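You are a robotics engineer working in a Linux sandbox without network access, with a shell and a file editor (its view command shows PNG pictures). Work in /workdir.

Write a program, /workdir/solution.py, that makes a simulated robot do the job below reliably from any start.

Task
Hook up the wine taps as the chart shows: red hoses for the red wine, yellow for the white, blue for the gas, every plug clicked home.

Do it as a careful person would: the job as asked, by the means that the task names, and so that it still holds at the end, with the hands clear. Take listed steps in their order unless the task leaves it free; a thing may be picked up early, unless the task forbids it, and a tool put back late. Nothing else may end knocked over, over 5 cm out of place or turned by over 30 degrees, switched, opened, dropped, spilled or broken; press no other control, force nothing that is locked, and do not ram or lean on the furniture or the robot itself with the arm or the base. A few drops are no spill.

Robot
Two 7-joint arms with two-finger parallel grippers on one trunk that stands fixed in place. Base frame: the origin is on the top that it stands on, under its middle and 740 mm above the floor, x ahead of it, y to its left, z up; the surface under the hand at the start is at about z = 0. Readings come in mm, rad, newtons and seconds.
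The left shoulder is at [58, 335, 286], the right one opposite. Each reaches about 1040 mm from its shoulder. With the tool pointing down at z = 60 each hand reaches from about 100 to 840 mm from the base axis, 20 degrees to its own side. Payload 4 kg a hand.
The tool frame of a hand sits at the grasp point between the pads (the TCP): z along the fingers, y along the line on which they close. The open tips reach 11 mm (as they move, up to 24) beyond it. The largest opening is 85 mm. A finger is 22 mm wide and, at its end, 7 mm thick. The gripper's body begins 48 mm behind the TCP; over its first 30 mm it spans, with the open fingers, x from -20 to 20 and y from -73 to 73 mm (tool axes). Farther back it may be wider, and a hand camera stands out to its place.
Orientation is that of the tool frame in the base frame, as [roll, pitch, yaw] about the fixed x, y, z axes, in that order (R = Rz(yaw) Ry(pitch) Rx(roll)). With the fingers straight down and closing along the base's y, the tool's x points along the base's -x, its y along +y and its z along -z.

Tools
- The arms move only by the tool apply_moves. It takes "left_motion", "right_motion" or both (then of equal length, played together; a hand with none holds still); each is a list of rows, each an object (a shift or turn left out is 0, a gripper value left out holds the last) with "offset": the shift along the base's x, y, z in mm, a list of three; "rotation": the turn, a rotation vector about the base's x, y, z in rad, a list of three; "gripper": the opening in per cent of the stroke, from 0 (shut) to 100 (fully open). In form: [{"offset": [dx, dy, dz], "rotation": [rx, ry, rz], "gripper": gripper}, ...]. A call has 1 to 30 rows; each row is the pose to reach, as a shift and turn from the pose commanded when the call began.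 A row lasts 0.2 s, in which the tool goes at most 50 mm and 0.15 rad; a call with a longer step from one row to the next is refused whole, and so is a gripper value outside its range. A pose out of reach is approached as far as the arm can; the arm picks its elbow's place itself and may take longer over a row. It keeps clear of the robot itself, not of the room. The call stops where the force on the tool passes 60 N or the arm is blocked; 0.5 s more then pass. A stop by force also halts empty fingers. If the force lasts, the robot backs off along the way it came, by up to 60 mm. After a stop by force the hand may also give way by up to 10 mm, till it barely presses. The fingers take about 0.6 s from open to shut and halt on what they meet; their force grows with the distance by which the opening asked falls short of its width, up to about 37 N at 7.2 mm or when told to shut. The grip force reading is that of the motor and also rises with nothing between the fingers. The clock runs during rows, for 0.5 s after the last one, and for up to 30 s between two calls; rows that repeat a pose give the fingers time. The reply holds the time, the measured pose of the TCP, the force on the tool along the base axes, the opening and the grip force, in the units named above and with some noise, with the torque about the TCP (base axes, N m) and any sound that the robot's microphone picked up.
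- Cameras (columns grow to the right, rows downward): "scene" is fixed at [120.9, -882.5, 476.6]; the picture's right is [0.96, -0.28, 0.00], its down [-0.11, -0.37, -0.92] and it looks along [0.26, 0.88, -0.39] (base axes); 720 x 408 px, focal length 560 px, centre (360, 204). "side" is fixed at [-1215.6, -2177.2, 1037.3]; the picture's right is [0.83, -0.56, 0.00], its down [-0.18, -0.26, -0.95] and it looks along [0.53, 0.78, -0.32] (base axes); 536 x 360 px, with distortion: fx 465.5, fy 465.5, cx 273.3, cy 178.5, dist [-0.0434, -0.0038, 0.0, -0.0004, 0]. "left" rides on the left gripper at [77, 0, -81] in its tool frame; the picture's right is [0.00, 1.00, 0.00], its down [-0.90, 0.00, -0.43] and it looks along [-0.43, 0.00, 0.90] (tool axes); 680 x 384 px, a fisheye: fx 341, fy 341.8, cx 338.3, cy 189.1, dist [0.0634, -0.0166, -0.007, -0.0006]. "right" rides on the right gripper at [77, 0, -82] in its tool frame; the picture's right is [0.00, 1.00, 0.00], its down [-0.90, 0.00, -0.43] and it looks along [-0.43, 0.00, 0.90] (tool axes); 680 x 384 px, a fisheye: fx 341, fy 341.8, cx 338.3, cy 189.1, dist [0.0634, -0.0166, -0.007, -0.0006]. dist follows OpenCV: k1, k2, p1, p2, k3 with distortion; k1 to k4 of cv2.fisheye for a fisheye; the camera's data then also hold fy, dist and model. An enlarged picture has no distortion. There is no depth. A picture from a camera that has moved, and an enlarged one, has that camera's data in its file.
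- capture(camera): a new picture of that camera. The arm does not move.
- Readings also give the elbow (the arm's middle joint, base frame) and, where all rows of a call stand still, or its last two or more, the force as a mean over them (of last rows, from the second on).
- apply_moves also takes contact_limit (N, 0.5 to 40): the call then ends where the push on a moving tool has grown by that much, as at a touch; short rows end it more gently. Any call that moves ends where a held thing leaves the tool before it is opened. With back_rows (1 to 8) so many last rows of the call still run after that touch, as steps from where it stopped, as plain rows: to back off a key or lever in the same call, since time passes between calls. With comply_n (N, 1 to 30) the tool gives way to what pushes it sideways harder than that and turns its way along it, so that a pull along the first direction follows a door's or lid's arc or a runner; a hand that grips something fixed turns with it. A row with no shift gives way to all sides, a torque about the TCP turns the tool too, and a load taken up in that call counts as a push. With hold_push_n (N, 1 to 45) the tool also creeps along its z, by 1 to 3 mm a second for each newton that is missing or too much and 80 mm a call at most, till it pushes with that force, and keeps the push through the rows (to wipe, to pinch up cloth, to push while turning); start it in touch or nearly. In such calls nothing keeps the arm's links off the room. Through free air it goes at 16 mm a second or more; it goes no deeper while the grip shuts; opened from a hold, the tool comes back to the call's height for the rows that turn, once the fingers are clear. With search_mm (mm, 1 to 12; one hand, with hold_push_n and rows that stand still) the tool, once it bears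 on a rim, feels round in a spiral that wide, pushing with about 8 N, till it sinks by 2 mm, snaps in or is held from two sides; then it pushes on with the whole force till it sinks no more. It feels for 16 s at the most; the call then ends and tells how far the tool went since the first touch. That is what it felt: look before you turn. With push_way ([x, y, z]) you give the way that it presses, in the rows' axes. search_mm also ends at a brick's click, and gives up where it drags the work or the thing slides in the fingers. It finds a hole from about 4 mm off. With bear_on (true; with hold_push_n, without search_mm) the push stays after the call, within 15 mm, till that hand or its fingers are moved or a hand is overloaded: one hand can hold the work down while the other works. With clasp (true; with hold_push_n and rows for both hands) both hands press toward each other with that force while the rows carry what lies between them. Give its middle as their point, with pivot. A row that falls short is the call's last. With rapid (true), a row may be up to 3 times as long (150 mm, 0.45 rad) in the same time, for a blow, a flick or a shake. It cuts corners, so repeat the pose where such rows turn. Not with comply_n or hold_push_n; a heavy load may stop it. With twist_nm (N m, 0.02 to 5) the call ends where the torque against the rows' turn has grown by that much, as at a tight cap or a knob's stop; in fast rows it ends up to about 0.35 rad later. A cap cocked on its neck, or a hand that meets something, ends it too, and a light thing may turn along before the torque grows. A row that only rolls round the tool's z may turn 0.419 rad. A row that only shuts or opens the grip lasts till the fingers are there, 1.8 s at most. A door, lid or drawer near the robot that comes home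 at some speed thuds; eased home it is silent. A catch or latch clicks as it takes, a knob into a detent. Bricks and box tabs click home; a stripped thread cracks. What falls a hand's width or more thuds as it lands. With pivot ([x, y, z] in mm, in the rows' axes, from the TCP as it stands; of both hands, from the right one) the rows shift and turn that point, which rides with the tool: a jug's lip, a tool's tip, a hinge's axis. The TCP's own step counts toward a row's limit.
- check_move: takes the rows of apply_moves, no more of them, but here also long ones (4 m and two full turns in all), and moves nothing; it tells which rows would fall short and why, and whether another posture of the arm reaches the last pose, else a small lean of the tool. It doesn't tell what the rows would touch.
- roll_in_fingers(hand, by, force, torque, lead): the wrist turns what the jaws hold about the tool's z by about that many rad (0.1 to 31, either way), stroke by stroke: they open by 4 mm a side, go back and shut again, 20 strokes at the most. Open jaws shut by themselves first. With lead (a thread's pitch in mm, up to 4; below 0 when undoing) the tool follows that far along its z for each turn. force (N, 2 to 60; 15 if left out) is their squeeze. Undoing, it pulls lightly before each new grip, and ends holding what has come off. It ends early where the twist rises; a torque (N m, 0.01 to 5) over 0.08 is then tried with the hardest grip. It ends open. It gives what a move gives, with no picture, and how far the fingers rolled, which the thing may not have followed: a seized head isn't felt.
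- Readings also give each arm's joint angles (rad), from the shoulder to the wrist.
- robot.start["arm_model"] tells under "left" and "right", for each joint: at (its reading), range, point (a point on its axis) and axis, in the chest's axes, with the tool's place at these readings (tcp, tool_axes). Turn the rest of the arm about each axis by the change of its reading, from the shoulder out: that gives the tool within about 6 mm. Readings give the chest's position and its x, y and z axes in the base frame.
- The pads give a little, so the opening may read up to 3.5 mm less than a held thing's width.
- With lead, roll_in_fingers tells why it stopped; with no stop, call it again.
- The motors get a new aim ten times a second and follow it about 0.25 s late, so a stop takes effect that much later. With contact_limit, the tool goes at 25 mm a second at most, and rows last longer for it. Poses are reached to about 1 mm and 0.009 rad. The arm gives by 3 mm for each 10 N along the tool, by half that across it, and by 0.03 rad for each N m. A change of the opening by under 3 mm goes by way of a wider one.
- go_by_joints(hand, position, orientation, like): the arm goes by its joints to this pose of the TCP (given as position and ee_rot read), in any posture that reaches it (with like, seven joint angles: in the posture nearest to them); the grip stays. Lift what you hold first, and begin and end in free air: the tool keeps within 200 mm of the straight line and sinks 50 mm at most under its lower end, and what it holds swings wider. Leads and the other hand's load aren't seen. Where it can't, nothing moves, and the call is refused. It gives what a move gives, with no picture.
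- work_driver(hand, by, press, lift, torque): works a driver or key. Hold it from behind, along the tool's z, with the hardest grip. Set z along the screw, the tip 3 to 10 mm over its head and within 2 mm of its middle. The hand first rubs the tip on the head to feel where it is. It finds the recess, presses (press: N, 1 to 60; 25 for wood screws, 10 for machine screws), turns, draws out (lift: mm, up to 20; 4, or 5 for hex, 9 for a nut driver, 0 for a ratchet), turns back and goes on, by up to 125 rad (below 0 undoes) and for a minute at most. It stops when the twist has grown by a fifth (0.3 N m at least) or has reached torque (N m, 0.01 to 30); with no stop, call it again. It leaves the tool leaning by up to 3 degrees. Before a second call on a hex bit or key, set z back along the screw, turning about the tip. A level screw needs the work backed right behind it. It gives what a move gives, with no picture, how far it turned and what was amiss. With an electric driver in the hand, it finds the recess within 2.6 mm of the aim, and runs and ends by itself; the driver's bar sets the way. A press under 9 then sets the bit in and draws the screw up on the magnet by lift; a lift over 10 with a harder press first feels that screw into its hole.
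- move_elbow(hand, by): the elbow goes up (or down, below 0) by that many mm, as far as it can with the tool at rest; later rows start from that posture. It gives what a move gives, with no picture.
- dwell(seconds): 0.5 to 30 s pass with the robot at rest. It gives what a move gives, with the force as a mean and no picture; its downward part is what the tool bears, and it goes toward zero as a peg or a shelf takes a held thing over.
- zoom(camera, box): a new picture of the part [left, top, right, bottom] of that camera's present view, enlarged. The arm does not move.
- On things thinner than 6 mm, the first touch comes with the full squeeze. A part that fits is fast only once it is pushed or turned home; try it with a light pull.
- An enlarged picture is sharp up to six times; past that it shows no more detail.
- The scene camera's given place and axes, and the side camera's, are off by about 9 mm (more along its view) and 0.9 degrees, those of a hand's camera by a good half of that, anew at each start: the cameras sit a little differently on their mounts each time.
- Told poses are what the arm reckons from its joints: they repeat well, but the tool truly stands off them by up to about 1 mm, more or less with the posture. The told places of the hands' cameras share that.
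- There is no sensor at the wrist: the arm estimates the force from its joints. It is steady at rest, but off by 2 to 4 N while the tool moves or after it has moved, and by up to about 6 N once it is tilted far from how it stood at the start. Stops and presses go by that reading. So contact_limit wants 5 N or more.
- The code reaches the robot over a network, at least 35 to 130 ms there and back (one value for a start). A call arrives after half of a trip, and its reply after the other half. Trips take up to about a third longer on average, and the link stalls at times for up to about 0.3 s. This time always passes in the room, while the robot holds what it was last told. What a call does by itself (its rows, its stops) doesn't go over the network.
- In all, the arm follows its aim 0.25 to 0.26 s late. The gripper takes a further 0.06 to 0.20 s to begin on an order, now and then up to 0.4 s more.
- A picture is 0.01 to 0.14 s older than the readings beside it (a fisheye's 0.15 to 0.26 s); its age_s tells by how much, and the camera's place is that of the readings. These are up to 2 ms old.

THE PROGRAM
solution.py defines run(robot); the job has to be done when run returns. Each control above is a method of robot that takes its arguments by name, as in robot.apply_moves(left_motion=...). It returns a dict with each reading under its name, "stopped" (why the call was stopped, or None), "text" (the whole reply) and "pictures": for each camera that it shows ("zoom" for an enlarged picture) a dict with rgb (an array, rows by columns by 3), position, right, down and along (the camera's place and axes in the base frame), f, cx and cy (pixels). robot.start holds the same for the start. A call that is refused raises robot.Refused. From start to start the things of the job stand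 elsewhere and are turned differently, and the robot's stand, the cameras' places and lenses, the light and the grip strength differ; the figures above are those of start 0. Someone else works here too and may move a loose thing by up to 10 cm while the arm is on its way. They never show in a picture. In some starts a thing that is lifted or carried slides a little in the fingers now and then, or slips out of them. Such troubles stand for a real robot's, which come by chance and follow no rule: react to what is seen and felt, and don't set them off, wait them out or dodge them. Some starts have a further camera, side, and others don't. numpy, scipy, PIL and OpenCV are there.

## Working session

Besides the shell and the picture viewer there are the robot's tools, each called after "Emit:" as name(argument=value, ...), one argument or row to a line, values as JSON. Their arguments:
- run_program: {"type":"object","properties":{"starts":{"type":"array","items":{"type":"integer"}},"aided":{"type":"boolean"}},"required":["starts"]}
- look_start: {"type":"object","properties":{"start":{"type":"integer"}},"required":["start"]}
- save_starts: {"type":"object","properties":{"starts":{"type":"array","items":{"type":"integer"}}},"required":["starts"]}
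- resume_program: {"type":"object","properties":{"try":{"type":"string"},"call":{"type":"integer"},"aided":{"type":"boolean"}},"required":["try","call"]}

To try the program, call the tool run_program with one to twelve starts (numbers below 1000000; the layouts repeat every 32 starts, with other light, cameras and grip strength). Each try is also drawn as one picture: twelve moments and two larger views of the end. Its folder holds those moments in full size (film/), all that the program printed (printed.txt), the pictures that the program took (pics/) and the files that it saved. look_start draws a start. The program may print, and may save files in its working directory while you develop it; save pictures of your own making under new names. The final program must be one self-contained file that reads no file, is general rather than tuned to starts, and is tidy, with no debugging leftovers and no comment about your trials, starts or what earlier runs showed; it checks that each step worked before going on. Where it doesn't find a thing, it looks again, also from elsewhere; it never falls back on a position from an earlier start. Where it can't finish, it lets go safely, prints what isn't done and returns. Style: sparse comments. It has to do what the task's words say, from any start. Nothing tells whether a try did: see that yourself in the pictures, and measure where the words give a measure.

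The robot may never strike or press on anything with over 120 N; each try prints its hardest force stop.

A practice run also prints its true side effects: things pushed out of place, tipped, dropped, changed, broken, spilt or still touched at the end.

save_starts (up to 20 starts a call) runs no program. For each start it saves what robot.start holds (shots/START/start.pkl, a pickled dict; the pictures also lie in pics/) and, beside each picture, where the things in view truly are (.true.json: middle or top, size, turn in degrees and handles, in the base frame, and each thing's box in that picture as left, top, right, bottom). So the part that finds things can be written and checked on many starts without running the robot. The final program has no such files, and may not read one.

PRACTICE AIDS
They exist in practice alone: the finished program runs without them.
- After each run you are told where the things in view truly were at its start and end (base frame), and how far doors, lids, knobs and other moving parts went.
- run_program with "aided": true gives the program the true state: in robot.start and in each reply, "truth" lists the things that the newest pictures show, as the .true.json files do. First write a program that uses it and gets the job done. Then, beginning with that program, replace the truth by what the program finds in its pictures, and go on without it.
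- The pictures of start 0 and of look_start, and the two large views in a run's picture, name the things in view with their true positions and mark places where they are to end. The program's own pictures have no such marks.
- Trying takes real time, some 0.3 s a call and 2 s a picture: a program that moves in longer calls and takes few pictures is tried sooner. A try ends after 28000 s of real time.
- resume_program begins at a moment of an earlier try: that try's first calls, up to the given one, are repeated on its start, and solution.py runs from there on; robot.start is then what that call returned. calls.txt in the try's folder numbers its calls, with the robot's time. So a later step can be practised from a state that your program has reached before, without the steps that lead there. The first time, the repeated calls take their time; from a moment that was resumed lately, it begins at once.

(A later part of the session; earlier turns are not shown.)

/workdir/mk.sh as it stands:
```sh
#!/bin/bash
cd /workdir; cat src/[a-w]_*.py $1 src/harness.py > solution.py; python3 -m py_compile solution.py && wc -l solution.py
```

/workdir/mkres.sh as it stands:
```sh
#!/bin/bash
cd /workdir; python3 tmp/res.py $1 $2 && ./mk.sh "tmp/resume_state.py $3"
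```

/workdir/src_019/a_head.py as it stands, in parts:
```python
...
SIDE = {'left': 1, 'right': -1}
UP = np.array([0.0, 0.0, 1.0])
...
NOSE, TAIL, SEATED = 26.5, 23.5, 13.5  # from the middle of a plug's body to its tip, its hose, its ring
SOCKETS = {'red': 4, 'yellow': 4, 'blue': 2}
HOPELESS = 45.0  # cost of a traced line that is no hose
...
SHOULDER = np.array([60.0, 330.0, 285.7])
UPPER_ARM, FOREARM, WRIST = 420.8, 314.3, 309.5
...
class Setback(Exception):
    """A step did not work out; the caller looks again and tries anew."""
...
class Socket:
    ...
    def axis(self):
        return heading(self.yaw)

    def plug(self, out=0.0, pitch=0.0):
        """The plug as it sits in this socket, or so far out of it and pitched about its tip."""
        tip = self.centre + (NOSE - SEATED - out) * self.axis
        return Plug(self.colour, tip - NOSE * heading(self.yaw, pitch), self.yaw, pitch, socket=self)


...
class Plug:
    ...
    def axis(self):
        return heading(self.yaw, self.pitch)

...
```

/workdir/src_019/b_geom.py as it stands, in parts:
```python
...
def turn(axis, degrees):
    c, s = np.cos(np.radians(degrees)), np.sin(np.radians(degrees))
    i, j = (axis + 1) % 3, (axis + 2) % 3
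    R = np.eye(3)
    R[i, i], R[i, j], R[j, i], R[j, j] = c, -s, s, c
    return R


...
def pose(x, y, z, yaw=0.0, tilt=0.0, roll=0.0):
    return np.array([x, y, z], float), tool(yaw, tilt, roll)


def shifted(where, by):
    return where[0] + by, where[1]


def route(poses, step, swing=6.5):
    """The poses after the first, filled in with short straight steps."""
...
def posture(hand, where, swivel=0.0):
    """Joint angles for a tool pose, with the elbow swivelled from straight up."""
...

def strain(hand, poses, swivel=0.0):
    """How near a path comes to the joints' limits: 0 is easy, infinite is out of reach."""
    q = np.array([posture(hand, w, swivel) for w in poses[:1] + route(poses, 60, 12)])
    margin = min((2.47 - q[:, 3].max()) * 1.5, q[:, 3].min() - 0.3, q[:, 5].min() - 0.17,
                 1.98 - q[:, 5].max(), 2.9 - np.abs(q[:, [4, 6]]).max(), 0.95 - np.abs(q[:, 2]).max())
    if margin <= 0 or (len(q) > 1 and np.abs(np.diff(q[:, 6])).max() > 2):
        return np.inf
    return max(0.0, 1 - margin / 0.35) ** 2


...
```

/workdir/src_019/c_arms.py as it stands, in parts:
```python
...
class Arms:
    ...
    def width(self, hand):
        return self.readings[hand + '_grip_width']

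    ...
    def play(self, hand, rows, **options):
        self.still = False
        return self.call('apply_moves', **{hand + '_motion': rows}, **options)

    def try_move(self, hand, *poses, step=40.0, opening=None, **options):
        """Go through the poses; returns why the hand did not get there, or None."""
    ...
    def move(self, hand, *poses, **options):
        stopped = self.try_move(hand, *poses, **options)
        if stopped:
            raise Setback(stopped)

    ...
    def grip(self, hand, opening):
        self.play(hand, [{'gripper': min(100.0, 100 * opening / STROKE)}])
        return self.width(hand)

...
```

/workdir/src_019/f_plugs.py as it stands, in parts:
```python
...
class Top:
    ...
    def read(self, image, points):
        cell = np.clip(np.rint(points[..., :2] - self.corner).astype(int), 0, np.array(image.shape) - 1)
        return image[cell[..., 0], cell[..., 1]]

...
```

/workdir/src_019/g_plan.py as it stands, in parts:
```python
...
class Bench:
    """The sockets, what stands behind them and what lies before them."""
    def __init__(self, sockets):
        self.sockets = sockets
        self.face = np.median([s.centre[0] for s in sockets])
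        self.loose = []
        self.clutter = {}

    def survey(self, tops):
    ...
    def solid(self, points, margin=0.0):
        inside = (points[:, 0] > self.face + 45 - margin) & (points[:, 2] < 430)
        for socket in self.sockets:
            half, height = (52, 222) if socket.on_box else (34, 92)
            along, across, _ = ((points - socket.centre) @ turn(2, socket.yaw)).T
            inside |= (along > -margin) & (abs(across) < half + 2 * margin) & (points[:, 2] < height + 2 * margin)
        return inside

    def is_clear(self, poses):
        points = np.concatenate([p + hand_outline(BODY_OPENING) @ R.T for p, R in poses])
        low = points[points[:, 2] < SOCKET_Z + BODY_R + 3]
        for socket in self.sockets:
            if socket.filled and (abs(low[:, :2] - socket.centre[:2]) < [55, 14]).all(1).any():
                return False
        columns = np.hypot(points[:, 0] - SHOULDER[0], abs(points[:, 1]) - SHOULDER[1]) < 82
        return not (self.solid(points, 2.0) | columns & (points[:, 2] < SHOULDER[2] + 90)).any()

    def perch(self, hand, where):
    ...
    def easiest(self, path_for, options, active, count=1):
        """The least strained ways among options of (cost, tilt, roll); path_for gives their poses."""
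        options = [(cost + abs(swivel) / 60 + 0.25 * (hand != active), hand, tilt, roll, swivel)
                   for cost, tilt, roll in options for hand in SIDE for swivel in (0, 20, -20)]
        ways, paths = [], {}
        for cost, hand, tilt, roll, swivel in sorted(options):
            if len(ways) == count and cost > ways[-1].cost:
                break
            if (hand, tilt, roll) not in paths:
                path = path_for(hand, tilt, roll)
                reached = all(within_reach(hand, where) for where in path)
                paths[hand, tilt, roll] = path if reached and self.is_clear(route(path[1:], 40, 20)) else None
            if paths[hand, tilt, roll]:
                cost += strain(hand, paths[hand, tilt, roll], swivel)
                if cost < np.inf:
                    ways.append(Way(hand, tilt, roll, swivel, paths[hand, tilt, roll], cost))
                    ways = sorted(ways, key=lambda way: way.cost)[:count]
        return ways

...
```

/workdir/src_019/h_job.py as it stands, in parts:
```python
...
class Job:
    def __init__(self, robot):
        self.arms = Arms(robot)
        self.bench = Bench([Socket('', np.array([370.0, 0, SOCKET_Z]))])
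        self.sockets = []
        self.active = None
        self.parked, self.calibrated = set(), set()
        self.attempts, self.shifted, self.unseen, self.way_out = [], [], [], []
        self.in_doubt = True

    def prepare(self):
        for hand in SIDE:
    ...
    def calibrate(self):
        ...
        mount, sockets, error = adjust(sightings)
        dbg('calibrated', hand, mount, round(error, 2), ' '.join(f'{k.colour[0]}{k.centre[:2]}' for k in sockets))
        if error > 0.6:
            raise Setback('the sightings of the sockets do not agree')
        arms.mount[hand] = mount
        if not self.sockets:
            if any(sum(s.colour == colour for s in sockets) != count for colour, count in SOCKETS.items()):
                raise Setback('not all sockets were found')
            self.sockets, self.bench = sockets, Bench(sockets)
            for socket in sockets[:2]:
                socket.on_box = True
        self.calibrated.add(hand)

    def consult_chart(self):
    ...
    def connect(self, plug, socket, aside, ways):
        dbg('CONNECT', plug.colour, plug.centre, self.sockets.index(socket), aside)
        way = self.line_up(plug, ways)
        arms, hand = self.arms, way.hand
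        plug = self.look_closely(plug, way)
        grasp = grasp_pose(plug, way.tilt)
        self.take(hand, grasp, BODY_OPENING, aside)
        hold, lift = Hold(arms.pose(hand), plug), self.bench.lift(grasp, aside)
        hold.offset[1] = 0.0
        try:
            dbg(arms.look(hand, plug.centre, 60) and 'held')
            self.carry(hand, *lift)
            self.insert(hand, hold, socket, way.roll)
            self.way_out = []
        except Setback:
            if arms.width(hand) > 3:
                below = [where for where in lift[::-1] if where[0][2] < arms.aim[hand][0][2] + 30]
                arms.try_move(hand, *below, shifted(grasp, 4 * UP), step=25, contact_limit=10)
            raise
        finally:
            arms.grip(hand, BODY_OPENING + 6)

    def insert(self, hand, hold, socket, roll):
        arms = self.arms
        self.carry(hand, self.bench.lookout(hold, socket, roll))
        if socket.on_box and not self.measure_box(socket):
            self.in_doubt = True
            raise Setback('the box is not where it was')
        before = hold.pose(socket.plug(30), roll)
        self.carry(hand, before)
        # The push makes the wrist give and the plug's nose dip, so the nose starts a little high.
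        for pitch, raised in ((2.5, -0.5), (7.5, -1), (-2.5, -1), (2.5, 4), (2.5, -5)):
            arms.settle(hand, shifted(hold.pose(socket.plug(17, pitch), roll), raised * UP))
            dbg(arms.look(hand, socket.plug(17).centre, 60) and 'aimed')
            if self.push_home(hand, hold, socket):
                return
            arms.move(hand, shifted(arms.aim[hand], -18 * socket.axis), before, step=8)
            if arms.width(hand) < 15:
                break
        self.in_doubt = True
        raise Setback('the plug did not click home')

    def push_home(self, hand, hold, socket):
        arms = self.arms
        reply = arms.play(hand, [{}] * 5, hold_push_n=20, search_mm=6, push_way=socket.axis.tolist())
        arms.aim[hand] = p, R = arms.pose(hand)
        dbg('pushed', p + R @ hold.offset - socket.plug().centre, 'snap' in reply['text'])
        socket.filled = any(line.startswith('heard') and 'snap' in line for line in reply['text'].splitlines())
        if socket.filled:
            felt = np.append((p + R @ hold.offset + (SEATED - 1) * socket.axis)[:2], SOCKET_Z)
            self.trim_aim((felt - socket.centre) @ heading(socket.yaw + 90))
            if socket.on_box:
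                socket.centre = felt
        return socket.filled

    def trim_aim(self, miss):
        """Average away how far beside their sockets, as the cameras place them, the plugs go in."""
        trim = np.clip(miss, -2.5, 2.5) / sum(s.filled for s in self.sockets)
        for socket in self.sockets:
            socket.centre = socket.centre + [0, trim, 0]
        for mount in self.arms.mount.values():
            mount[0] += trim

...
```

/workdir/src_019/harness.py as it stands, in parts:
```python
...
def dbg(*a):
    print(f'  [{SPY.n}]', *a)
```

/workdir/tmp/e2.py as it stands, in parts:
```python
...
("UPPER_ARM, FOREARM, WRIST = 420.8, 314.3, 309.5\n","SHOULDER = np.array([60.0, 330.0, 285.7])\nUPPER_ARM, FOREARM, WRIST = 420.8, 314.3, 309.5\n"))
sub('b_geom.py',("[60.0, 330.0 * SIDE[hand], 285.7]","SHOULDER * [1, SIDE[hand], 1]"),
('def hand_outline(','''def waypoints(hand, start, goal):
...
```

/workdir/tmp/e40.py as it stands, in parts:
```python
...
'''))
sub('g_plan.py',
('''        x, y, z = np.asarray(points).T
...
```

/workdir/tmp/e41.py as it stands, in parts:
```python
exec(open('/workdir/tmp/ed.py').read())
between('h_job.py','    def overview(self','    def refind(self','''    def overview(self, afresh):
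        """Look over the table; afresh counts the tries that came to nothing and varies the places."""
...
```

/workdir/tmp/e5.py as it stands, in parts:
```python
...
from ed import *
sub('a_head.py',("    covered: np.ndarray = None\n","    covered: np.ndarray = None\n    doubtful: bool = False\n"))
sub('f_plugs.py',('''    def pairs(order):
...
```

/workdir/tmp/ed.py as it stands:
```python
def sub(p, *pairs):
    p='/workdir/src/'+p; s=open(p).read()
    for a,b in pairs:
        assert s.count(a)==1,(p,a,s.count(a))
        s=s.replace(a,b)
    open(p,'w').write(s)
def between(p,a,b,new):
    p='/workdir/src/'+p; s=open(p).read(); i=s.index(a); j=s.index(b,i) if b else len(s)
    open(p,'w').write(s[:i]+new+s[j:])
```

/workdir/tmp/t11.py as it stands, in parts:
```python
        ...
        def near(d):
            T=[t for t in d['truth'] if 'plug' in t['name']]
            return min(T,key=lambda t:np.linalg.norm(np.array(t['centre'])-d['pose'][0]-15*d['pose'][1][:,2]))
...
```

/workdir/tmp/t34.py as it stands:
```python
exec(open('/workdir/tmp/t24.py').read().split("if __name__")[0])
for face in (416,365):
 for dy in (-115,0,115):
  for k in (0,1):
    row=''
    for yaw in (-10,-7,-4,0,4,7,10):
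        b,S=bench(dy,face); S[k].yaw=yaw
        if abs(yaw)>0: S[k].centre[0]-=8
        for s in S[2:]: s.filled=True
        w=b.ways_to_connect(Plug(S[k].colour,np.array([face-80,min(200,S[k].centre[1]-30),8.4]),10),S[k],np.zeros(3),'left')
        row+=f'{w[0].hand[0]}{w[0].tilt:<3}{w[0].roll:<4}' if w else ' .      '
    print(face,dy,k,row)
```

View /workdir/tmp/m.png

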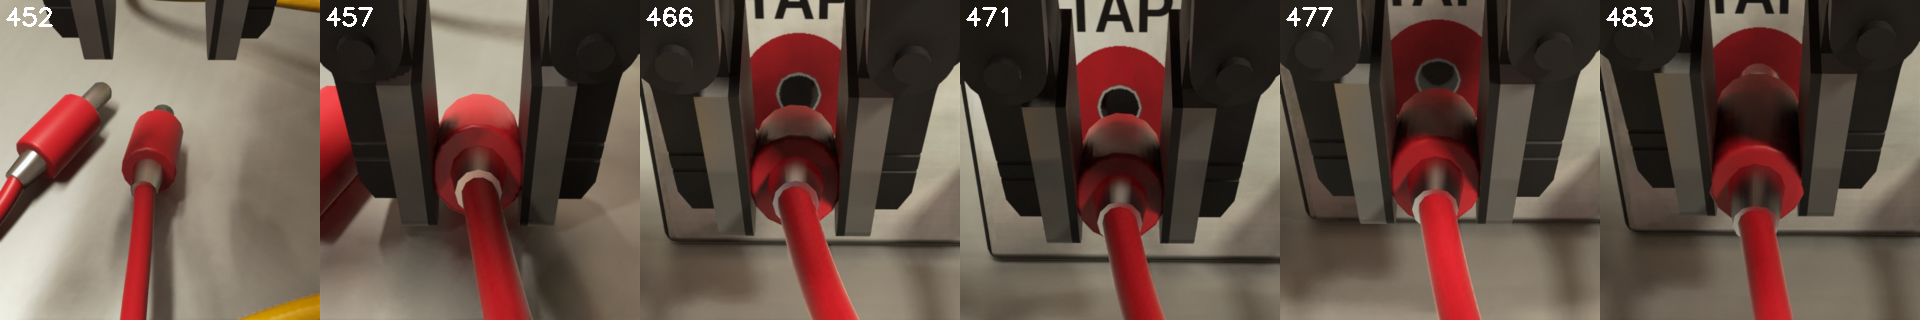

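```bash
cd /workdir; cat > tmp/e42.py <<'E'
exec(open('/workdir/tmp/ed.py').read())
sub('a_head.py',("SOCKETS = {","ROOM_LEFT = 485.0  # free room to the left of the pump's first socket\nSOCKETS = {"))
sub('b_geom.py',
('''def strain(hand, poses, swivel=0.0):
    """How near a path comes to the joints' limits: 0 is easy, infinite is out of reach."""
    q = np.array([posture(hand, w, swivel) for w in poses[:1] + route(poses, 60, 12)])
''','''def strain(hand, poses, swivel=0.0, wall=np.inf):
    """How near a path takes the joints to their limits and the elbow to the wall: 0 is easy, infinite too near."""
    q = np.array([posture(hand, w, swivel) for w in poses[:1] + route(poses, 60, 12)])
    elbow = SIDE[hand] * (SHOULDER[1] - UPPER_ARM * np.sin(q[:, 0]) * np.sin(q[:, 1]))
'''),
('''0.95 - np.abs(q[:, 2]).max())''','''0.95 - np.abs(q[:, 2]).max(),
                 (wall - 65 - elbow.max()) / 80)'''))
sub('g_plan.py',
('''        self.loose = []
        self.clutter = {}
''','''        self.wall = max(s.centre[1] for s in sockets if not s.on_box) + ROOM_LEFT
        self.loose = []
        self.clutter = {}
'''),
('''        return not (self.solid(points, 2.0) | columns & (points[:, 2] < SHOULDER[2] + 90)).any()
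''','''        columns &= points[:, 2] < SHOULDER[2] + 90
        return not (self.solid(points, 2.0) | columns | (points[:, 1] > self.wall)).any()
'''),
('strain(hand, paths[hand, tilt, roll], swivel)','strain(hand, paths[hand, tilt, roll], swivel, self.wall)'))
sub('h_job.py',
('''            self.sockets, self.bench = sockets, Bench(sockets)
            for socket in sockets[:2]:
                socket.on_box = True
''','''            for socket in sockets[:2]:
                socket.on_box = True
            self.sockets, self.bench = sockets, Bench(sockets)
'''),
('''        except Setback:
            if arms.width(hand) > 3:
''','''        except Setback:
            self.in_doubt = True
            if arms.width(hand) > 3:
'''),
('''            self.in_doubt = True
            raise Setback('the box is not where it was')
''','''            raise Setback('the box is not where it was')
'''),
('''            arms.move(hand, shifted(arms.aim[hand], -18 * socket.axis), before, step=8)
            if arms.width(hand) < 15:
                break
        self.in_doubt = True
''','''            arms.try_move(hand, shifted(arms.aim[hand], -18 * socket.axis), before, step=8)
            if arms.width(hand) < 15:
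                break
'''))
between('h_job.py','    def push_home(self','    def trim_aim(self','''    def push_home(self, hand, hold, socket):
        """Feel for the hole and push till the plug clicks; if the feeling ends inside the hole, push on plainly."""
        arms = self.arms
        for search in ({'search_mm': 6}, {}):
            reply = arms.play(hand, [{}] * 10, hold_push_n=20, push_way=socket.axis.tolist(), **search)
            arms.aim[hand] = p, R = arms.pose(hand)
            along, across, _ = (p + R @ hold.offset - socket.plug().centre) @ turn(2, socket.yaw)
            socket.filled = any(line.startswith('heard') and 'snap' in line for line in reply['text'].splitlines())
            dbg('pushed', p + R @ hold.offset - socket.plug().centre, socket.filled)
            if socket.filled or reply['stopped'] or along < -6:
                break
        if socket.filled:
            if socket.on_box:
                socket.centre = socket.centre + (along - 1) * socket.axis
            self.trim_aim(across)
        return socket.filled

''')
E
python3 tmp/e42.py && ./mk.sh; python3 tmp/t34.py; cat tmp/res.py
```

```text
1574 solution.py
416 -115 0 r25 0   r25 0   r25 0   r25 0   r25 0   r25 0   r25 0   
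416 -115 1 r30 0   r30 0   r30 0   r30 0   r30 0   l25 0   l25 0   
416 0 0 r25 15  r25 15  r25 15  r30 0   r30 0   r25 0   r25 0   
416 0 1 r25 0   r25 0   r25 0   r25 0   r25 0   r25 0   r25 0   
416 115 0 r25 30  r25 30  r25 30  r25 30  r30 30  r30 30  r30 15  
416 115 1 r25 15  r25 15  r25 15  r30 0   r30 0   r25 0   r25 0   
365 -115 0 r25 0   r25 0   r25 0   r25 0   r25 0   r25 0   r25 0   
365 -115 1 r30 0   r30 0   r30 0   r30 0   r30 0   r30 0   r30 0   
365 0 0 r25 45  r25 30  r25 30  r25 15  r25 15  r25 15  r25 15  
365 0 1 r25 0   r25 0   r25 0   r25 0   r25 0   r25 0   r25 0   
365 115 0 r15 45  r15 45  r20 45  r25 45  r25 45  r25 45   .      
365 115 1 r25 45  r25 30  r25 30  r25 15  r25 15  r25 15  r25 15  
import sys,glob,pickle,base64
from scipy.spatial.transform import Rotation as Rot
run,n=sys.argv[1],int(sys.argv[2]); st={'hands':{}}
def plain(v): return v.tolist() if hasattr(v,'tolist') else v
for f in sorted(glob.glob(f'/workdir/runs/{run}/p*.pkl')):
    if int(f[-8:-4])>n: break
    d=pickle.load(open(f,'rb'))
    if d['pic'].get('model')=='fisheye':
        st['hands'][d['hand']]=dict(pic={k:plain(v) for k,v in d['pic'].items()},p=d['pose'][0].tolist(),rpy=Rot.from_matrix(d['pose'][1]).as_euler('xyz').tolist(),mount=d['mount'].tolist())
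    st['hands'][d['hand']]['mount']=d['mount'].tolist()
    st['sockets']=[(c,p.tolist(),float(y),bool(fl)) for c,p,y,fl in d['sockets']]; st['active']=d['hand']
open('/workdir/tmp/resume_state.py','w').write(f'RESUME = {st!r}\n')
```

```bash
cd /workdir; cat > tmp/e43.py <<'E'
exec(open('/workdir/tmp/ed.py').read())
sub('h_job.py',('[{}] * 10, hold_push_n','[{}] * 5, hold_push_n'),
('''            if socket.on_box:
                socket.centre = socket.centre + (along - 1) * socket.axis
            self.trim_aim(across)
''','''            felt = socket.centre + turn(2, socket.yaw) @ [along - 1, across, 0]
            self.trim_aim(across)
            if socket.on_box:
                socket.centre = felt
'''))
E
python3 tmp/e43.py; cat > solution.py <<'E'
def run(robot):
    r = robot.apply_moves(right_motion=[{}] * 5, hold_push_n=20, push_way=[1, -0.009, 0])
    print(r['text'][:1500])
E
grep -n "116" runs/019_start101/calls.txt | head -3 | cut -c1-200
```

```text
116:116 172.9 s apply_moves
```

Emit:
resume_program(
  try="019_start101",
  call=116,
)

```text
start 101: the program ran to its end; ended at 175 s after 1 calls; force stops 0; side effects: wt hose yellow a is still touched; picture: runs/020_start101/film.png
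truly, at the start (base frame, mm): red hose middle [228.0, 372.0, 4.0]; red plug middle [350.0, 364.0, 9.0], turned -118.0 degrees; red plug middle [303.0, 276.0, 9.0], turned -118.0 degrees; yellow hose middle [197.0, 113.0, 4.0]; yellow plug middle [264.0, 216.0, 9.0], turned -57.0 degrees; yellow plug middle [318.0, 132.0, 9.0], turned -57.0 degrees; red hose middle [203.0, -29.0, 8.0]; red plug middle [308.0, 15.0, 8.0], turned -88.0 degrees; red plug middle [308.0, -10.0, 9.0], turned -58.0 degrees; yellow hose middle [249.0, -132.0, 4.0]; yellow plug middle [353.0, -76.0, 9.0], turned -88.0 degrees; yellow plug middle [368.0, -174.0, 9.0], turned -87.0 degrees; blue hose middle [147.0, -127.0, 7.0]; blue plug middle [277.0, -95.0, 9.0], turned -113.0 degrees; blue plug middle [242.0, -226.0, 9.0], turned -100.0 degrees; white wine box middle [487.0, 217.0, 110.0], turned -90.0 degrees
truly, at the end (base frame, mm): red hose middle [228.0, 372.0, 4.0]; red plug middle [350.0, 364.0, 9.0], turned -118.0 degrees; red plug middle [303.0, 276.0, 9.0], turned -118.0 degrees; yellow hose middle [265.0, 182.0, 16.0]; yellow plug middle [395.0, 213.0, 45.0], turned -90.0 degrees; yellow plug middle [352.0, 106.0, 9.0], turned -101.0 degrees; red hose middle [203.0, -29.0, 8.0]; red plug middle [308.0, 15.0, 8.0], turned -88.0 degrees; red plug middle [308.0, -10.0, 9.0], turned -58.0 degrees; yellow hose middle [249.0, -132.0, 4.0]; yellow plug middle [353.0, -76.0, 9.0], turned -88.0 degrees; yellow plug middle [368.0, -174.0, 9.0], turned -87.0 degrees; blue hose middle [147.0, -127.0, 7.0]; blue plug middle [277.0, -95.0, 9.0], turned -113.0 degrees; blue plug middle [242.0, -226.0, 9.0], turned -100.0 degrees; white wine box middle [488.0, 215.0, 110.0], turned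 -89.0 degrees
clock: 174.5
left_position: [380.4, 329.2, 650.0]
left_ee_rot: [-2.494, 0.468, -2.112]
left_contact_force: [-2.9, 1.0, -0.5]
left_mean force: [-3.02, 1.2, -0.44]
left_ft_torque: [-0.06, -0.3, 0.14]
left_grip_width: 85.2
left_grasp_force: 0.1
left_joint angles: [0.044, -0.358, 0.019, 1.278, 0.023, 1.443, 2.253]
left_elbow: [-86.8, 342.0, 680.0]
right_position: [382.5, 212.8, 64.0]
right_ee_rot: [3.131, 0.464, 3.142]
right_contact_force: [-15.7, 1.6, -2.5]
right_mean force: [-14.33, 1.32, -1.75]
right_ft_torque: [-0.12, 0.17, 0.1]
right_grip_width: 16.8
right_grasp_force: 22.1
right_joint angles: [1.351, 0.909, 0.204, 1.377, 0.41, 0.74, 1.618]
right_elbow: [138.0, -6.0, 543.0]
right joints allow a turn about the tool's z of: [5.236, -1.745]
chest position: [0.0, 0.1, 285.8]
chest axes: [[1.0, 0.0, 0.0], [0.0, 1.0, 0.0], [0.0, 0.0, 1.0]]
heard: snap
```

```bash
cd /workdir; grep -m2 CONNECT runs/019_start91/log.txt; cat > tmp/x_drop.py <<'E'
_carry = Job.carry; _connect = Job.connect; ST = dict(c=0, k=0)
PLAN = {1: 2, 3: 3, 5: 2, 7: 1, 9: 3, 11: 2, 13: 3, 15: 2}
def connect(self, *a):
    ST['c'] += 1; ST['k'] = 0
    return _connect(self, *a)
def carry(self, hand, *poses):
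    _carry(self, hand, *poses); ST['k'] += 1
    if PLAN.get(ST['c']) == ST['k']:
        dbg('DROP', ST); self.arms.grip(hand, 40); self.arms.grip(hand, 0); _carry(self, hand, shifted(self.arms.aim[hand], UP))
Job.carry = carry; Job.connect = connect
E
N=$(grep -m1 CONNECT runs/019_start91/log.txt | sed -E 's/ *\[([0-9]+)\].*/\1/'); echo $N; ./mkres.sh 019_start91 $N tmp/x_drop.py
```

```text
  [88] CONNECT yellow [ 325.7 -187.7    8.4] 8 [0. 0. 0.]
  [121] CONNECT yellow [320.  -71.9   8.4] 5 [0. 0. 0.]
88
1586 solution.py
```

Emit:
resume_program(
  try="019_start91",
  call=88,
)

```text
start 91: the program ran to its end; ended at 1480 s after 917 calls; force stops 0; side effects: none; picture: runs/021_start91/film.png
truly, at the start (base frame, mm): red hose middle [225.0, 313.0, 4.0]; red plug middle [336.0, 364.0, 9.0], turned -90.0 degrees; red plug middle [337.0, 264.0, 9.0], turned -90.0 degrees; yellow hose middle [236.0, 121.0, 4.0]; yellow plug middle [321.0, 210.0, 9.0], turned -68.0 degrees; yellow plug middle [359.0, 117.0, 9.0], turned -68.0 degrees; red hose middle [235.0, 2.0, 4.0]; red plug middle [341.0, 65.0, 9.0], turned -83.0 degrees; red plug middle [350.0, -31.0, 9.0], turned -81.0 degrees; yellow hose middle [220.0, -147.0, 6.0]; yellow plug middle [336.0, -111.0, 9.0], turned -95.0 degrees; yellow plug middle [326.0, -190.0, 9.0], turned -87.0 degrees; blue hose middle [251.0, -207.0, 4.0]; blue plug middle [373.0, -130.0, 9.0], turned -94.0 degrees; blue plug middle [363.0, -300.0, 9.0], turned -93.0 degrees; white wine box middle [497.0, 220.0, 110.0], turned -90.0 degrees
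truly, at the end (base frame, mm): red hose middle [305.0, 220.0, 30.0]; red plug middle [405.0, 335.0, 45.0], turned -89.0 degrees; red plug middle [404.0, 105.0, 45.0], turned -90.0 degrees; yellow hose middle [298.0, 138.0, 24.0]; yellow plug middle [405.0, 220.0, 45.0], turned -90.0 degrees; yellow plug middle [404.0, 55.0, 45.0], turned -90.0 degrees; red hose middle [302.0, -101.0, 29.0]; red plug middle [404.0, 5.0, 45.0], turned -90.0 degrees; red plug middle [404.0, -208.0, 45.0], turned -91.0 degrees; yellow hose middle [303.0, -159.0, 33.0]; yellow plug middle [404.0, -45.0, 45.0], turned -89.0 degrees; yellow plug middle [404.0, -272.0, 45.0], turned -90.0 degrees; blue hose middle [308.0, -243.0, 27.0]; blue plug middle [404.0, -95.0, 45.0], turned -90.0 degrees; blue plug middle [404.0, -390.0, 45.0], turned -90.0 degrees
Done: every plug clicked home as the chart shows.
END real 1737 cpu 97 calls 916 clock 1479.5
```

```bash
cd /workdir; ./mk.sh; grep -E "DROP|SHIFT|CONNECT|SETBACK|CAUGHT|HIDDEN|MOVED|heard: [^s]|False$|PRESS|REFUSED|stopped \(|leant" runs/021_start91/log.txt | grep -vE "choice|inspect" | cut -c1-130
```

```text
1575 solution.py
  [29] CONNECT yellow [ 325.8 -187.8    8.4] 8 [0. 0. 0.]
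  [44] DROP {'c': 1, 'k': 2}
  [48] SETBACK the plug slipped out of the fingers
  [79] CONNECT yellow [ 375.1 -226.2    8.4] 8 [0. 0. 0.]
  [111] CONNECT yellow [321.8 -74.    8.4] 5 [0. 0. 0.]
  [129] DROP {'c': 3, 'k': 3}
  [133] SETBACK the plug slipped out of the fingers
  [164] CONNECT yellow [367.9 -70.8   8.4] 5 [0. 0. 0.]
  [199] CONNECT blue [ 378.8 -129.5    8.4] 6 [0. 0. 0.]
  [218] DROP {'c': 5, 'k': 2}
  [219] t=408.9 apply_moves heard: thud
  [222] SETBACK the plug slipped out of the fingers
  [253] CONNECT red [340.7  66.6   8.4] 4 [0. 0. 0.]
  [286] SHIFT red [390.5 -66.2   8.4] [254.4 -72.4   8.4] [-38.4  -9.2   2. ]
  [309] SHIFT red [ 354.9 -119.1    8.4] [244.  -83.1   8.4] [-23.9  -5.7   2. ]
  [332] CONNECT blue [ 373.9 -152.     8.4] 6 [0. 0. 0.]
  [347] DROP {'c': 7, 'k': 1}
  [351] SETBACK the plug slipped out of the fingers
  [382] SHIFT red [ 347.1 -121.2    8.4] [247.7 -77.9   8.4] [11.4  6.   2. ]
  [406] CONNECT red [ 362.8 -105.4    8.4] 7 [0. 0. 0.]
  [440] CONNECT yellow [319.8 210.2   8.4] 1 [0. 0. 0.]
  [462] DROP {'c': 9, 'k': 3}
  [466] SETBACK the plug slipped out of the fingers
  [497] CONNECT yellow [375.6 223.3   8.4] 1 [0. 0. 0.]
  [536] CONNECT yellow [372.8 107.7   8.4] 3 [0. 0. 0.]
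  [552] DROP {'c': 11, 'k': 2}
  [556] SETBACK the plug slipped out of the fingers
  [585] CONNECT yellow [388.   81.8   8.4] 3 [0. 0. 0.]
  [619] CONNECT red [337.  264.1   8.4] 2 [0. 0. 0.]
  [639] DROP {'c': 13, 'k': 3}
  [643] SETBACK the plug slipped out of the fingers
  [672] CONNECT red [331.2 302.5   8.4] 0 [0. 0. 0.]
  [709] CONNECT red [355.7 163.3   8.4] 2 [0. 0. 0.]
  [726] DROP {'c': 15, 'k': 2}
  [730] SETBACK the plug slipped out of the fingers
  [757] SHIFT red [378.  155.6   8.4] [353.1 169.6   8.4] [-16.9 -16.7   2. ]
  [779] CONNECT red [361.7 137.9   8.4] 2 [0. 0. 0.]
  [815] CONNECT blue [ 363.2 -143.3    8.4] 6 [0. 0. 0.]
  [849] SHIFT blue [ 365.6 -300.4    8.4] [ 301.  -281.6    8.4] [-14.7 -11.5   2. ]
  [872] CONNECT blue [ 346.3 -324.4    8.4] 9 [0. 0. 0.]
```

```bash
cd /workdir; ls; cat mk.sh; wc -l src/*.py; ls runs | tail -20
```

```text
__pycache__
cam.py
exp1.py
exp2.py
exp3.py
exp4.py
kin.py
lib0.py
mk.sh
mkres.sh
off.py
pics
rings.py
runs
shots
solution.py
src
src_011
src_012
src_015
src_017
src_018
src_019
start0
tmp
#!/bin/bash
cd /workdir; cat src/[a-w]_*.py $1 src/harness.py > solution.py; python3 -m py_compile solution.py && wc -l solution.py
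   75 src/a_head.py
  102 src/b_geom.py
  116 src/c_arms.py
   72 src/d_view.py
   99 src/e_sockets.py
  271 src/f_plugs.py
  343 src/g_plan.py
  433 src/h_job.py
   64 src/harness.py
   40 src/x_survey.py
 1615 total
018_start61
018_start62
018_start63
018_start69
018_start75
018_start86
019_start101
019_start107
019_start58
019_start59
019_start71
019_start72
019_start73
019_start89
019_start91
019_start92
019_start93
019_start94
020_start101
021_start91
```

```bash
cd /workdir; cat src/a_head.py src/b_geom.py src/c_arms.py
```

```text
"""Hook up the wine taps: read the chart, then pick up each plug and click it into its socket."""
import functools
import itertools
from dataclasses import dataclass, replace

import cv2
import numpy as np
from scipy import ndimage
from scipy.optimize import least_squares
from scipy.spatial import KDTree
from scipy.spatial.transform import Rotation as Rot

# Lengths are in mm, headings and tilts in degrees.
COLOURS = ('red', 'yellow', 'blue')
SIDE = {'left': 1, 'right': -1}
UP = np.array([0.0, 0.0, 1.0])

SOCKET_Z, RING_R = 45.0, 13.5
BODY_R, BODY_HALF, CHAMFER = 8.4, 13.0, 0.7
NOSE, TAIL, SEATED = 26.5, 23.5, 13.5  # from the middle of a plug's body to its tip, its hose, its ring
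ROOM_LEFT = 485.0  # free room to the left of the pump's first socket
SOCKETS = {'red': 4, 'yellow': 4, 'blue': 2}
HOPELESS = 45.0  # cost of a traced line that is no hose
HOSE_LENGTH = {'red': 370.0, 'yellow': 370.0, 'blue': 410.0}

SHOULDER = np.array([60.0, 330.0, 285.7])
UPPER_ARM, FOREARM, WRIST = 420.8, 314.3, 309.5
FINGER_HALF, FINGER_REACH, STROKE = 11.0, 23.5, 85.0
BODY_OPENING, HOSE_OPENING = 23.0, 17.0
FREE = 24  # crowding, in square mm, that still lets the fingers down


class Setback(Exception):
    """A step did not work out; the caller looks again and tries anew."""


@dataclass(eq=False)
class Socket:
    colour: str
    centre: np.ndarray
    yaw: float = 0.0
    on_box: bool = False
    partner: 'Socket' = None
    filled: bool = False

    @property
    def axis(self):
        return heading(self.yaw)

    def plug(self, out=0.0, pitch=0.0):
        """The plug as it sits in this socket, or so far out of it and pitched about its tip."""
        tip = self.centre + (NOSE - SEATED - out) * self.axis
        return Plug(self.colour, tip - NOSE * heading(self.yaw, pitch), self.yaw, pitch, socket=self)


@dataclass(eq=False)
class Plug:
    colour: str
    centre: np.ndarray
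    yaw: float
    pitch: float = 0.0
    socket: Socket = None
    mate: 'Plug' = None
    hose: np.ndarray = None
    covered: np.ndarray = None
    doubtful: bool = False

    @property
    def axis(self):
        return heading(self.yaw, self.pitch)

    def at(self, along, across=0.0):
        return (self.centre + np.multiply.outer(along, self.axis)
                + np.multiply.outer(across, heading(self.yaw + 90)))


# ---------------------------------------------------------------- geometry and reach

def heading(yaw, pitch=0.0):
    a, b = np.radians([yaw, pitch])
    return np.array([np.cos(a) * np.cos(b), np.sin(a) * np.cos(b), np.sin(b)])


def wrapped(degrees):
    return (degrees + 180) % 360 - 180


def turn(axis, degrees):
    c, s = np.cos(np.radians(degrees)), np.sin(np.radians(degrees))
    i, j = (axis + 1) % 3, (axis + 2) % 3
    R = np.eye(3)
    R[i, i], R[i, j], R[j, i], R[j, j] = c, -s, s, c
    return R


def tool(yaw=0.0, tilt=0.0, roll=0.0):
    """Fingers down, then swung forward by tilt and rolled about the heading."""
    return turn(2, yaw) @ turn(0, roll) @ turn(1, 180 - tilt)


def pose(x, y, z, yaw=0.0, tilt=0.0, roll=0.0):
    return np.array([x, y, z], float), tool(yaw, tilt, roll)


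def shifted(where, by):
    return where[0] + by, where[1]


def route(poses, step, swing=6.5):
    """The poses after the first, filled in with short straight steps."""
    out = []
    for (p0, R0), (p1, R1) in zip(poses, poses[1:]):
        w = cv2.Rodrigues(R1 @ R0.T)[0].ravel()
        n = int(np.ceil(max(np.linalg.norm(p1 - p0) / step, np.degrees(np.linalg.norm(w)) / swing, 1)))
        out += [(p0 + (p1 - p0) * k / n, cv2.Rodrigues(w * k / n)[0] @ R0) for k in range(1, n + 1)]
    return out


def wrist(hand, where):
    return where[0] - WRIST * where[1][:, 2] - SHOULDER * [1, SIDE[hand], 1]


def within_reach(hand, where):
    return 250 < np.linalg.norm(wrist(hand, where)) < 728


def posture(hand, where, swivel=0.0):
    """Joint angles for a tool pose, with the elbow swivelled from straight up."""
    side, R, w = SIDE[hand], where[1], wrist(hand, where)
    bend = np.arccos(np.clip((w @ w - UPPER_ARM**2 - FOREARM**2) / (2 * UPPER_ARM * FOREARM), -1, 1))
    rise = np.arctan2(FOREARM * np.sin(bend), UPPER_ARM + FOREARM * np.cos(bend))
    azimuth, dip = np.degrees([np.arctan2(w[1], w[0]), np.arctan2(np.hypot(w[0], w[1]), w[2])])
    upper = turn(2, azimuth) @ turn(1, dip) @ turn(2, swivel) @ turn(1, -np.degrees(rise))
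    lean = 1.0 if upper[2, 0] <= 0 else -1.0
    q1 = np.arctan2(lean * upper[1, 2], lean * upper[0, 2])
    q2 = lean * np.arccos(np.clip(upper[2, 2], -1, 1))
    q3 = np.arctan2(lean * upper[2, 1], -lean * upper[2, 0])
    M = (upper @ turn(1, np.degrees(bend))).T @ R
    q5, q6, q7 = np.arctan2(M[1, 2], M[0, 2]), np.arccos(np.clip(M[2, 2], -1, 1)), np.arctan2(-M[2, 1], M[2, 0])
    return np.array([-side * q1, q2, side * q3, bend, side * q5, q6, side * q7])


def strain(hand, poses, swivel=0.0, wall=np.inf):
    """How near a path takes the joints to their limits and the elbow to the wall: 0 is easy, infinite too near."""
    q = np.array([posture(hand, w, swivel) for w in poses[:1] + route(poses, 60, 12)])
    elbow = SIDE[hand] * (SHOULDER[1] - UPPER_ARM * np.sin(q[:, 0]) * np.sin(q[:, 1]))
    margin = min((2.47 - q[:, 3].max()) * 1.5, q[:, 3].min() - 0.3, q[:, 5].min() - 0.17,
                 1.98 - q[:, 5].max(), 2.9 - np.abs(q[:, [4, 6]]).max(), 0.95 - np.abs(q[:, 2]).max(),
                 (wall - 65 - elbow.max()) / 80)
    if margin <= 0 or (len(q) > 1 and np.abs(np.diff(q[:, 6])).max() > 2):
        return np.inf
    return max(0.0, 1 - margin / 0.35) ** 2


def waypoints(hand, start, goal):
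    """Poses on the straight way that keep a wide swing by the joints from bulging forward."""
    (p0, R0), (p1, R1) = start, goal
    azimuths = [np.arctan2(*wrist(hand, where)[1::-1]) for where in (start, goal)]
    rolls = [posture(hand, where)[6] for where in (start, goal)]
    lean = Rot.align_vectors(R1[None, :, 2], R0[None, :, 2])[0].as_rotvec()
    for t in np.linspace(0, 1, 2 + int(np.ptp(azimuths) / 0.65))[1:-1]:
        p, R = p0 + t * (p1 - p0), cv2.Rodrigues(t * lean)[0] @ R0
        roll = np.interp(t, [0, 1], rolls) - posture(hand, (p, R))[6]
        yield p, R @ turn(2, SIDE[hand] * np.degrees(roll))


def hand_outline(opening):
    """Points on the outside of a hand, its camera and its wrist, in the tool frame."""
    blocks = [((-FINGER_HALF, FINGER_HALF), opening / 2 + 7, (FINGER_REACH, FINGER_REACH)),
              ((-FINGER_HALF, FINGER_HALF), opening / 2 + 13, (17, -14)),
              ((-15, 15), opening / 2 + 34, (-18, -30)), ((-20, 20), 72, (-55, -80)),
              ((-54, -30), 16, (-80, -124)), ((65, 98), 20, (-78, -118)), ((40, 80), 55, (-125, -180))]
    points = [(x, y, z) for xs, half, zs in blocks for x in xs for y in (-half, 0, half) for z in zs]
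    points += [(r * np.cos(a), r * np.sin(a), z) for r, z in ((38, -97), (38, -170), (45, -240), (55, -320))
               for a in np.arange(8) * np.pi / 4]
    return np.array(points, float)


# ---------------------------------------------------------------- arms

class Arms:
    """Moves to absolute poses and takes pictures with the hands' cameras."""

    def __init__(self, robot):
        self.robot = robot
        self.readings = dict(robot.start)
        self.aim = {hand: self.pose(hand) for hand in SIDE}
        self.mount = {hand: np.zeros(6) for hand in SIDE}
        self.heard = []
        self.still = False

    def call(self, name, **arguments):
        try:
            reply = getattr(self.robot, name)(**arguments)
        except self.robot.Refused as refusal:
            raise Setback(f'{name} was refused: {refusal}') from None
        if name != 'check_move':
            self.readings.update(reply)
            self.heard += [line for line in reply['text'].splitlines() if line.startswith('heard')]
        return reply

    def pose(self, hand):
        return (np.array(self.readings[hand + '_position'], float),
                Rot.from_euler('xyz', self.readings[hand + '_ee_rot']).as_matrix())

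    def width(self, hand):
        return self.readings[hand + '_grip_width']

    def is_upright(self, hand):
        joints = np.array(self.readings[hand + '_joint angles'])
        return np.abs(joints - posture(hand, self.pose(hand)))[3:].max() < 0.6

    def rows(self, hand, poses):
        p0, R0 = self.aim[hand]
        return [{'offset': (p - p0).tolist(), 'rotation': Rot.from_matrix(R @ R0.T).as_rotvec().tolist()}
                for p, R in poses]

    def play(self, hand, rows, **options):
        self.still = False
        return self.call('apply_moves', **{hand + '_motion': rows}, **options)

    def try_move(self, hand, *poses, step=40.0, opening=None, **options):
        """Go through the poses; returns why the hand did not get there, or None."""
        path = route([self.aim[hand], *poses], step)
        for k in range(0, len(path), 24):
            part = path[k:k + 24]
            rows = self.rows(hand, part)
            if opening is not None:
                rows[0]['gripper'] = min(100.0, 100 * opening / STROKE)
            stopped = self.play(hand, rows, **options)['stopped']
            if stopped or np.linalg.norm(self.pose(hand)[0] - part[-1][0]) > 8:
                self.aim[hand] = self.pose(hand)
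                return stopped or 'the arm fell short'
            self.aim[hand] = part[-1]
        return None

    def move(self, hand, *poses, **options):
        stopped = self.try_move(hand, *poses, **options)
        if stopped:
            raise Setback(stopped)

    def settle(self, hand, where, within=0.6):
        """Go to a pose and trim away what the readings say is left over."""
        self.move(hand, where, step=15)
        for _ in range(3):
            error = where[0] - self.pose(hand)[0]
            if np.linalg.norm(error) < within:
                break
            self.move(hand, shifted(self.aim[hand], 0.8 * error))

    def can_follow(self, hand, poses):
        reply = self.call('check_move', **{hand + '_motion': self.rows(hand, poses)})
        return 'fall short' not in reply['text']

    def swing_to(self, hand, goal, swivel=0.0):
        self.still = False
        for where in [*(w for w in waypoints(hand, self.aim[hand], goal) if within_reach(hand, w)), goal]:
            reply = self.call('go_by_joints', hand=hand, position=where[0].tolist(),
                              orientation=Rot.from_matrix(where[1]).as_euler('xyz').tolist(),
                              like=posture(hand, where, swivel * (where is goal)).tolist())
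            arrived = not reply['stopped'] and np.linalg.norm(self.pose(hand)[0] - where[0]) < 8
            self.aim[hand] = where if arrived else self.pose(hand)
            if not arrived:
                raise Setback(reply['stopped'] or 'the arm fell short')

    def grip(self, hand, opening):
        self.play(hand, [{'gripper': min(100.0, 100 * opening / STROKE)}])
        return self.width(hand)

    def look(self, hand, at=None, span=None):
        """A picture of the hand's camera, or an enlargement span mm wide around a point."""
        if not self.still:
            self.call('dwell', seconds=0.5)
            self.still = True
        if at is None:
            return View(self.call('capture', camera=hand)['pictures'][hand], self.mount[hand])
        view = self.view_from(hand, self.pose(hand))
        size = np.array(view.rgb.shape[1::-1])
        half = np.clip(view.f[0] * span / np.linalg.norm(at - view.p) / 2, 55, size[1] / 2)
        middle = np.clip(view.project(at), half, size - half)
        box = [int(round(v)) for v in (*(middle - half), *(middle + half))]
        return View(self.call('zoom', camera=hand, box=box)['pictures']['zoom'], self.mount[hand])

    def view_from(self, hand, where):
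        """The hand's camera as it would stand at a tool pose; only its geometry holds."""
        start = self.robot.start
        picture = dict(start['pictures'][hand])
        R = where[1] @ Rot.from_euler('xyz', start[hand + '_ee_rot']).as_matrix().T
        picture['position'] = where[0] + R @ (np.array(picture['position']) - start[hand + '_position'])
        for axis in ('right', 'down', 'along'):
            picture[axis] = R @ np.array(picture[axis])
        return View(picture, self.mount[hand])
```

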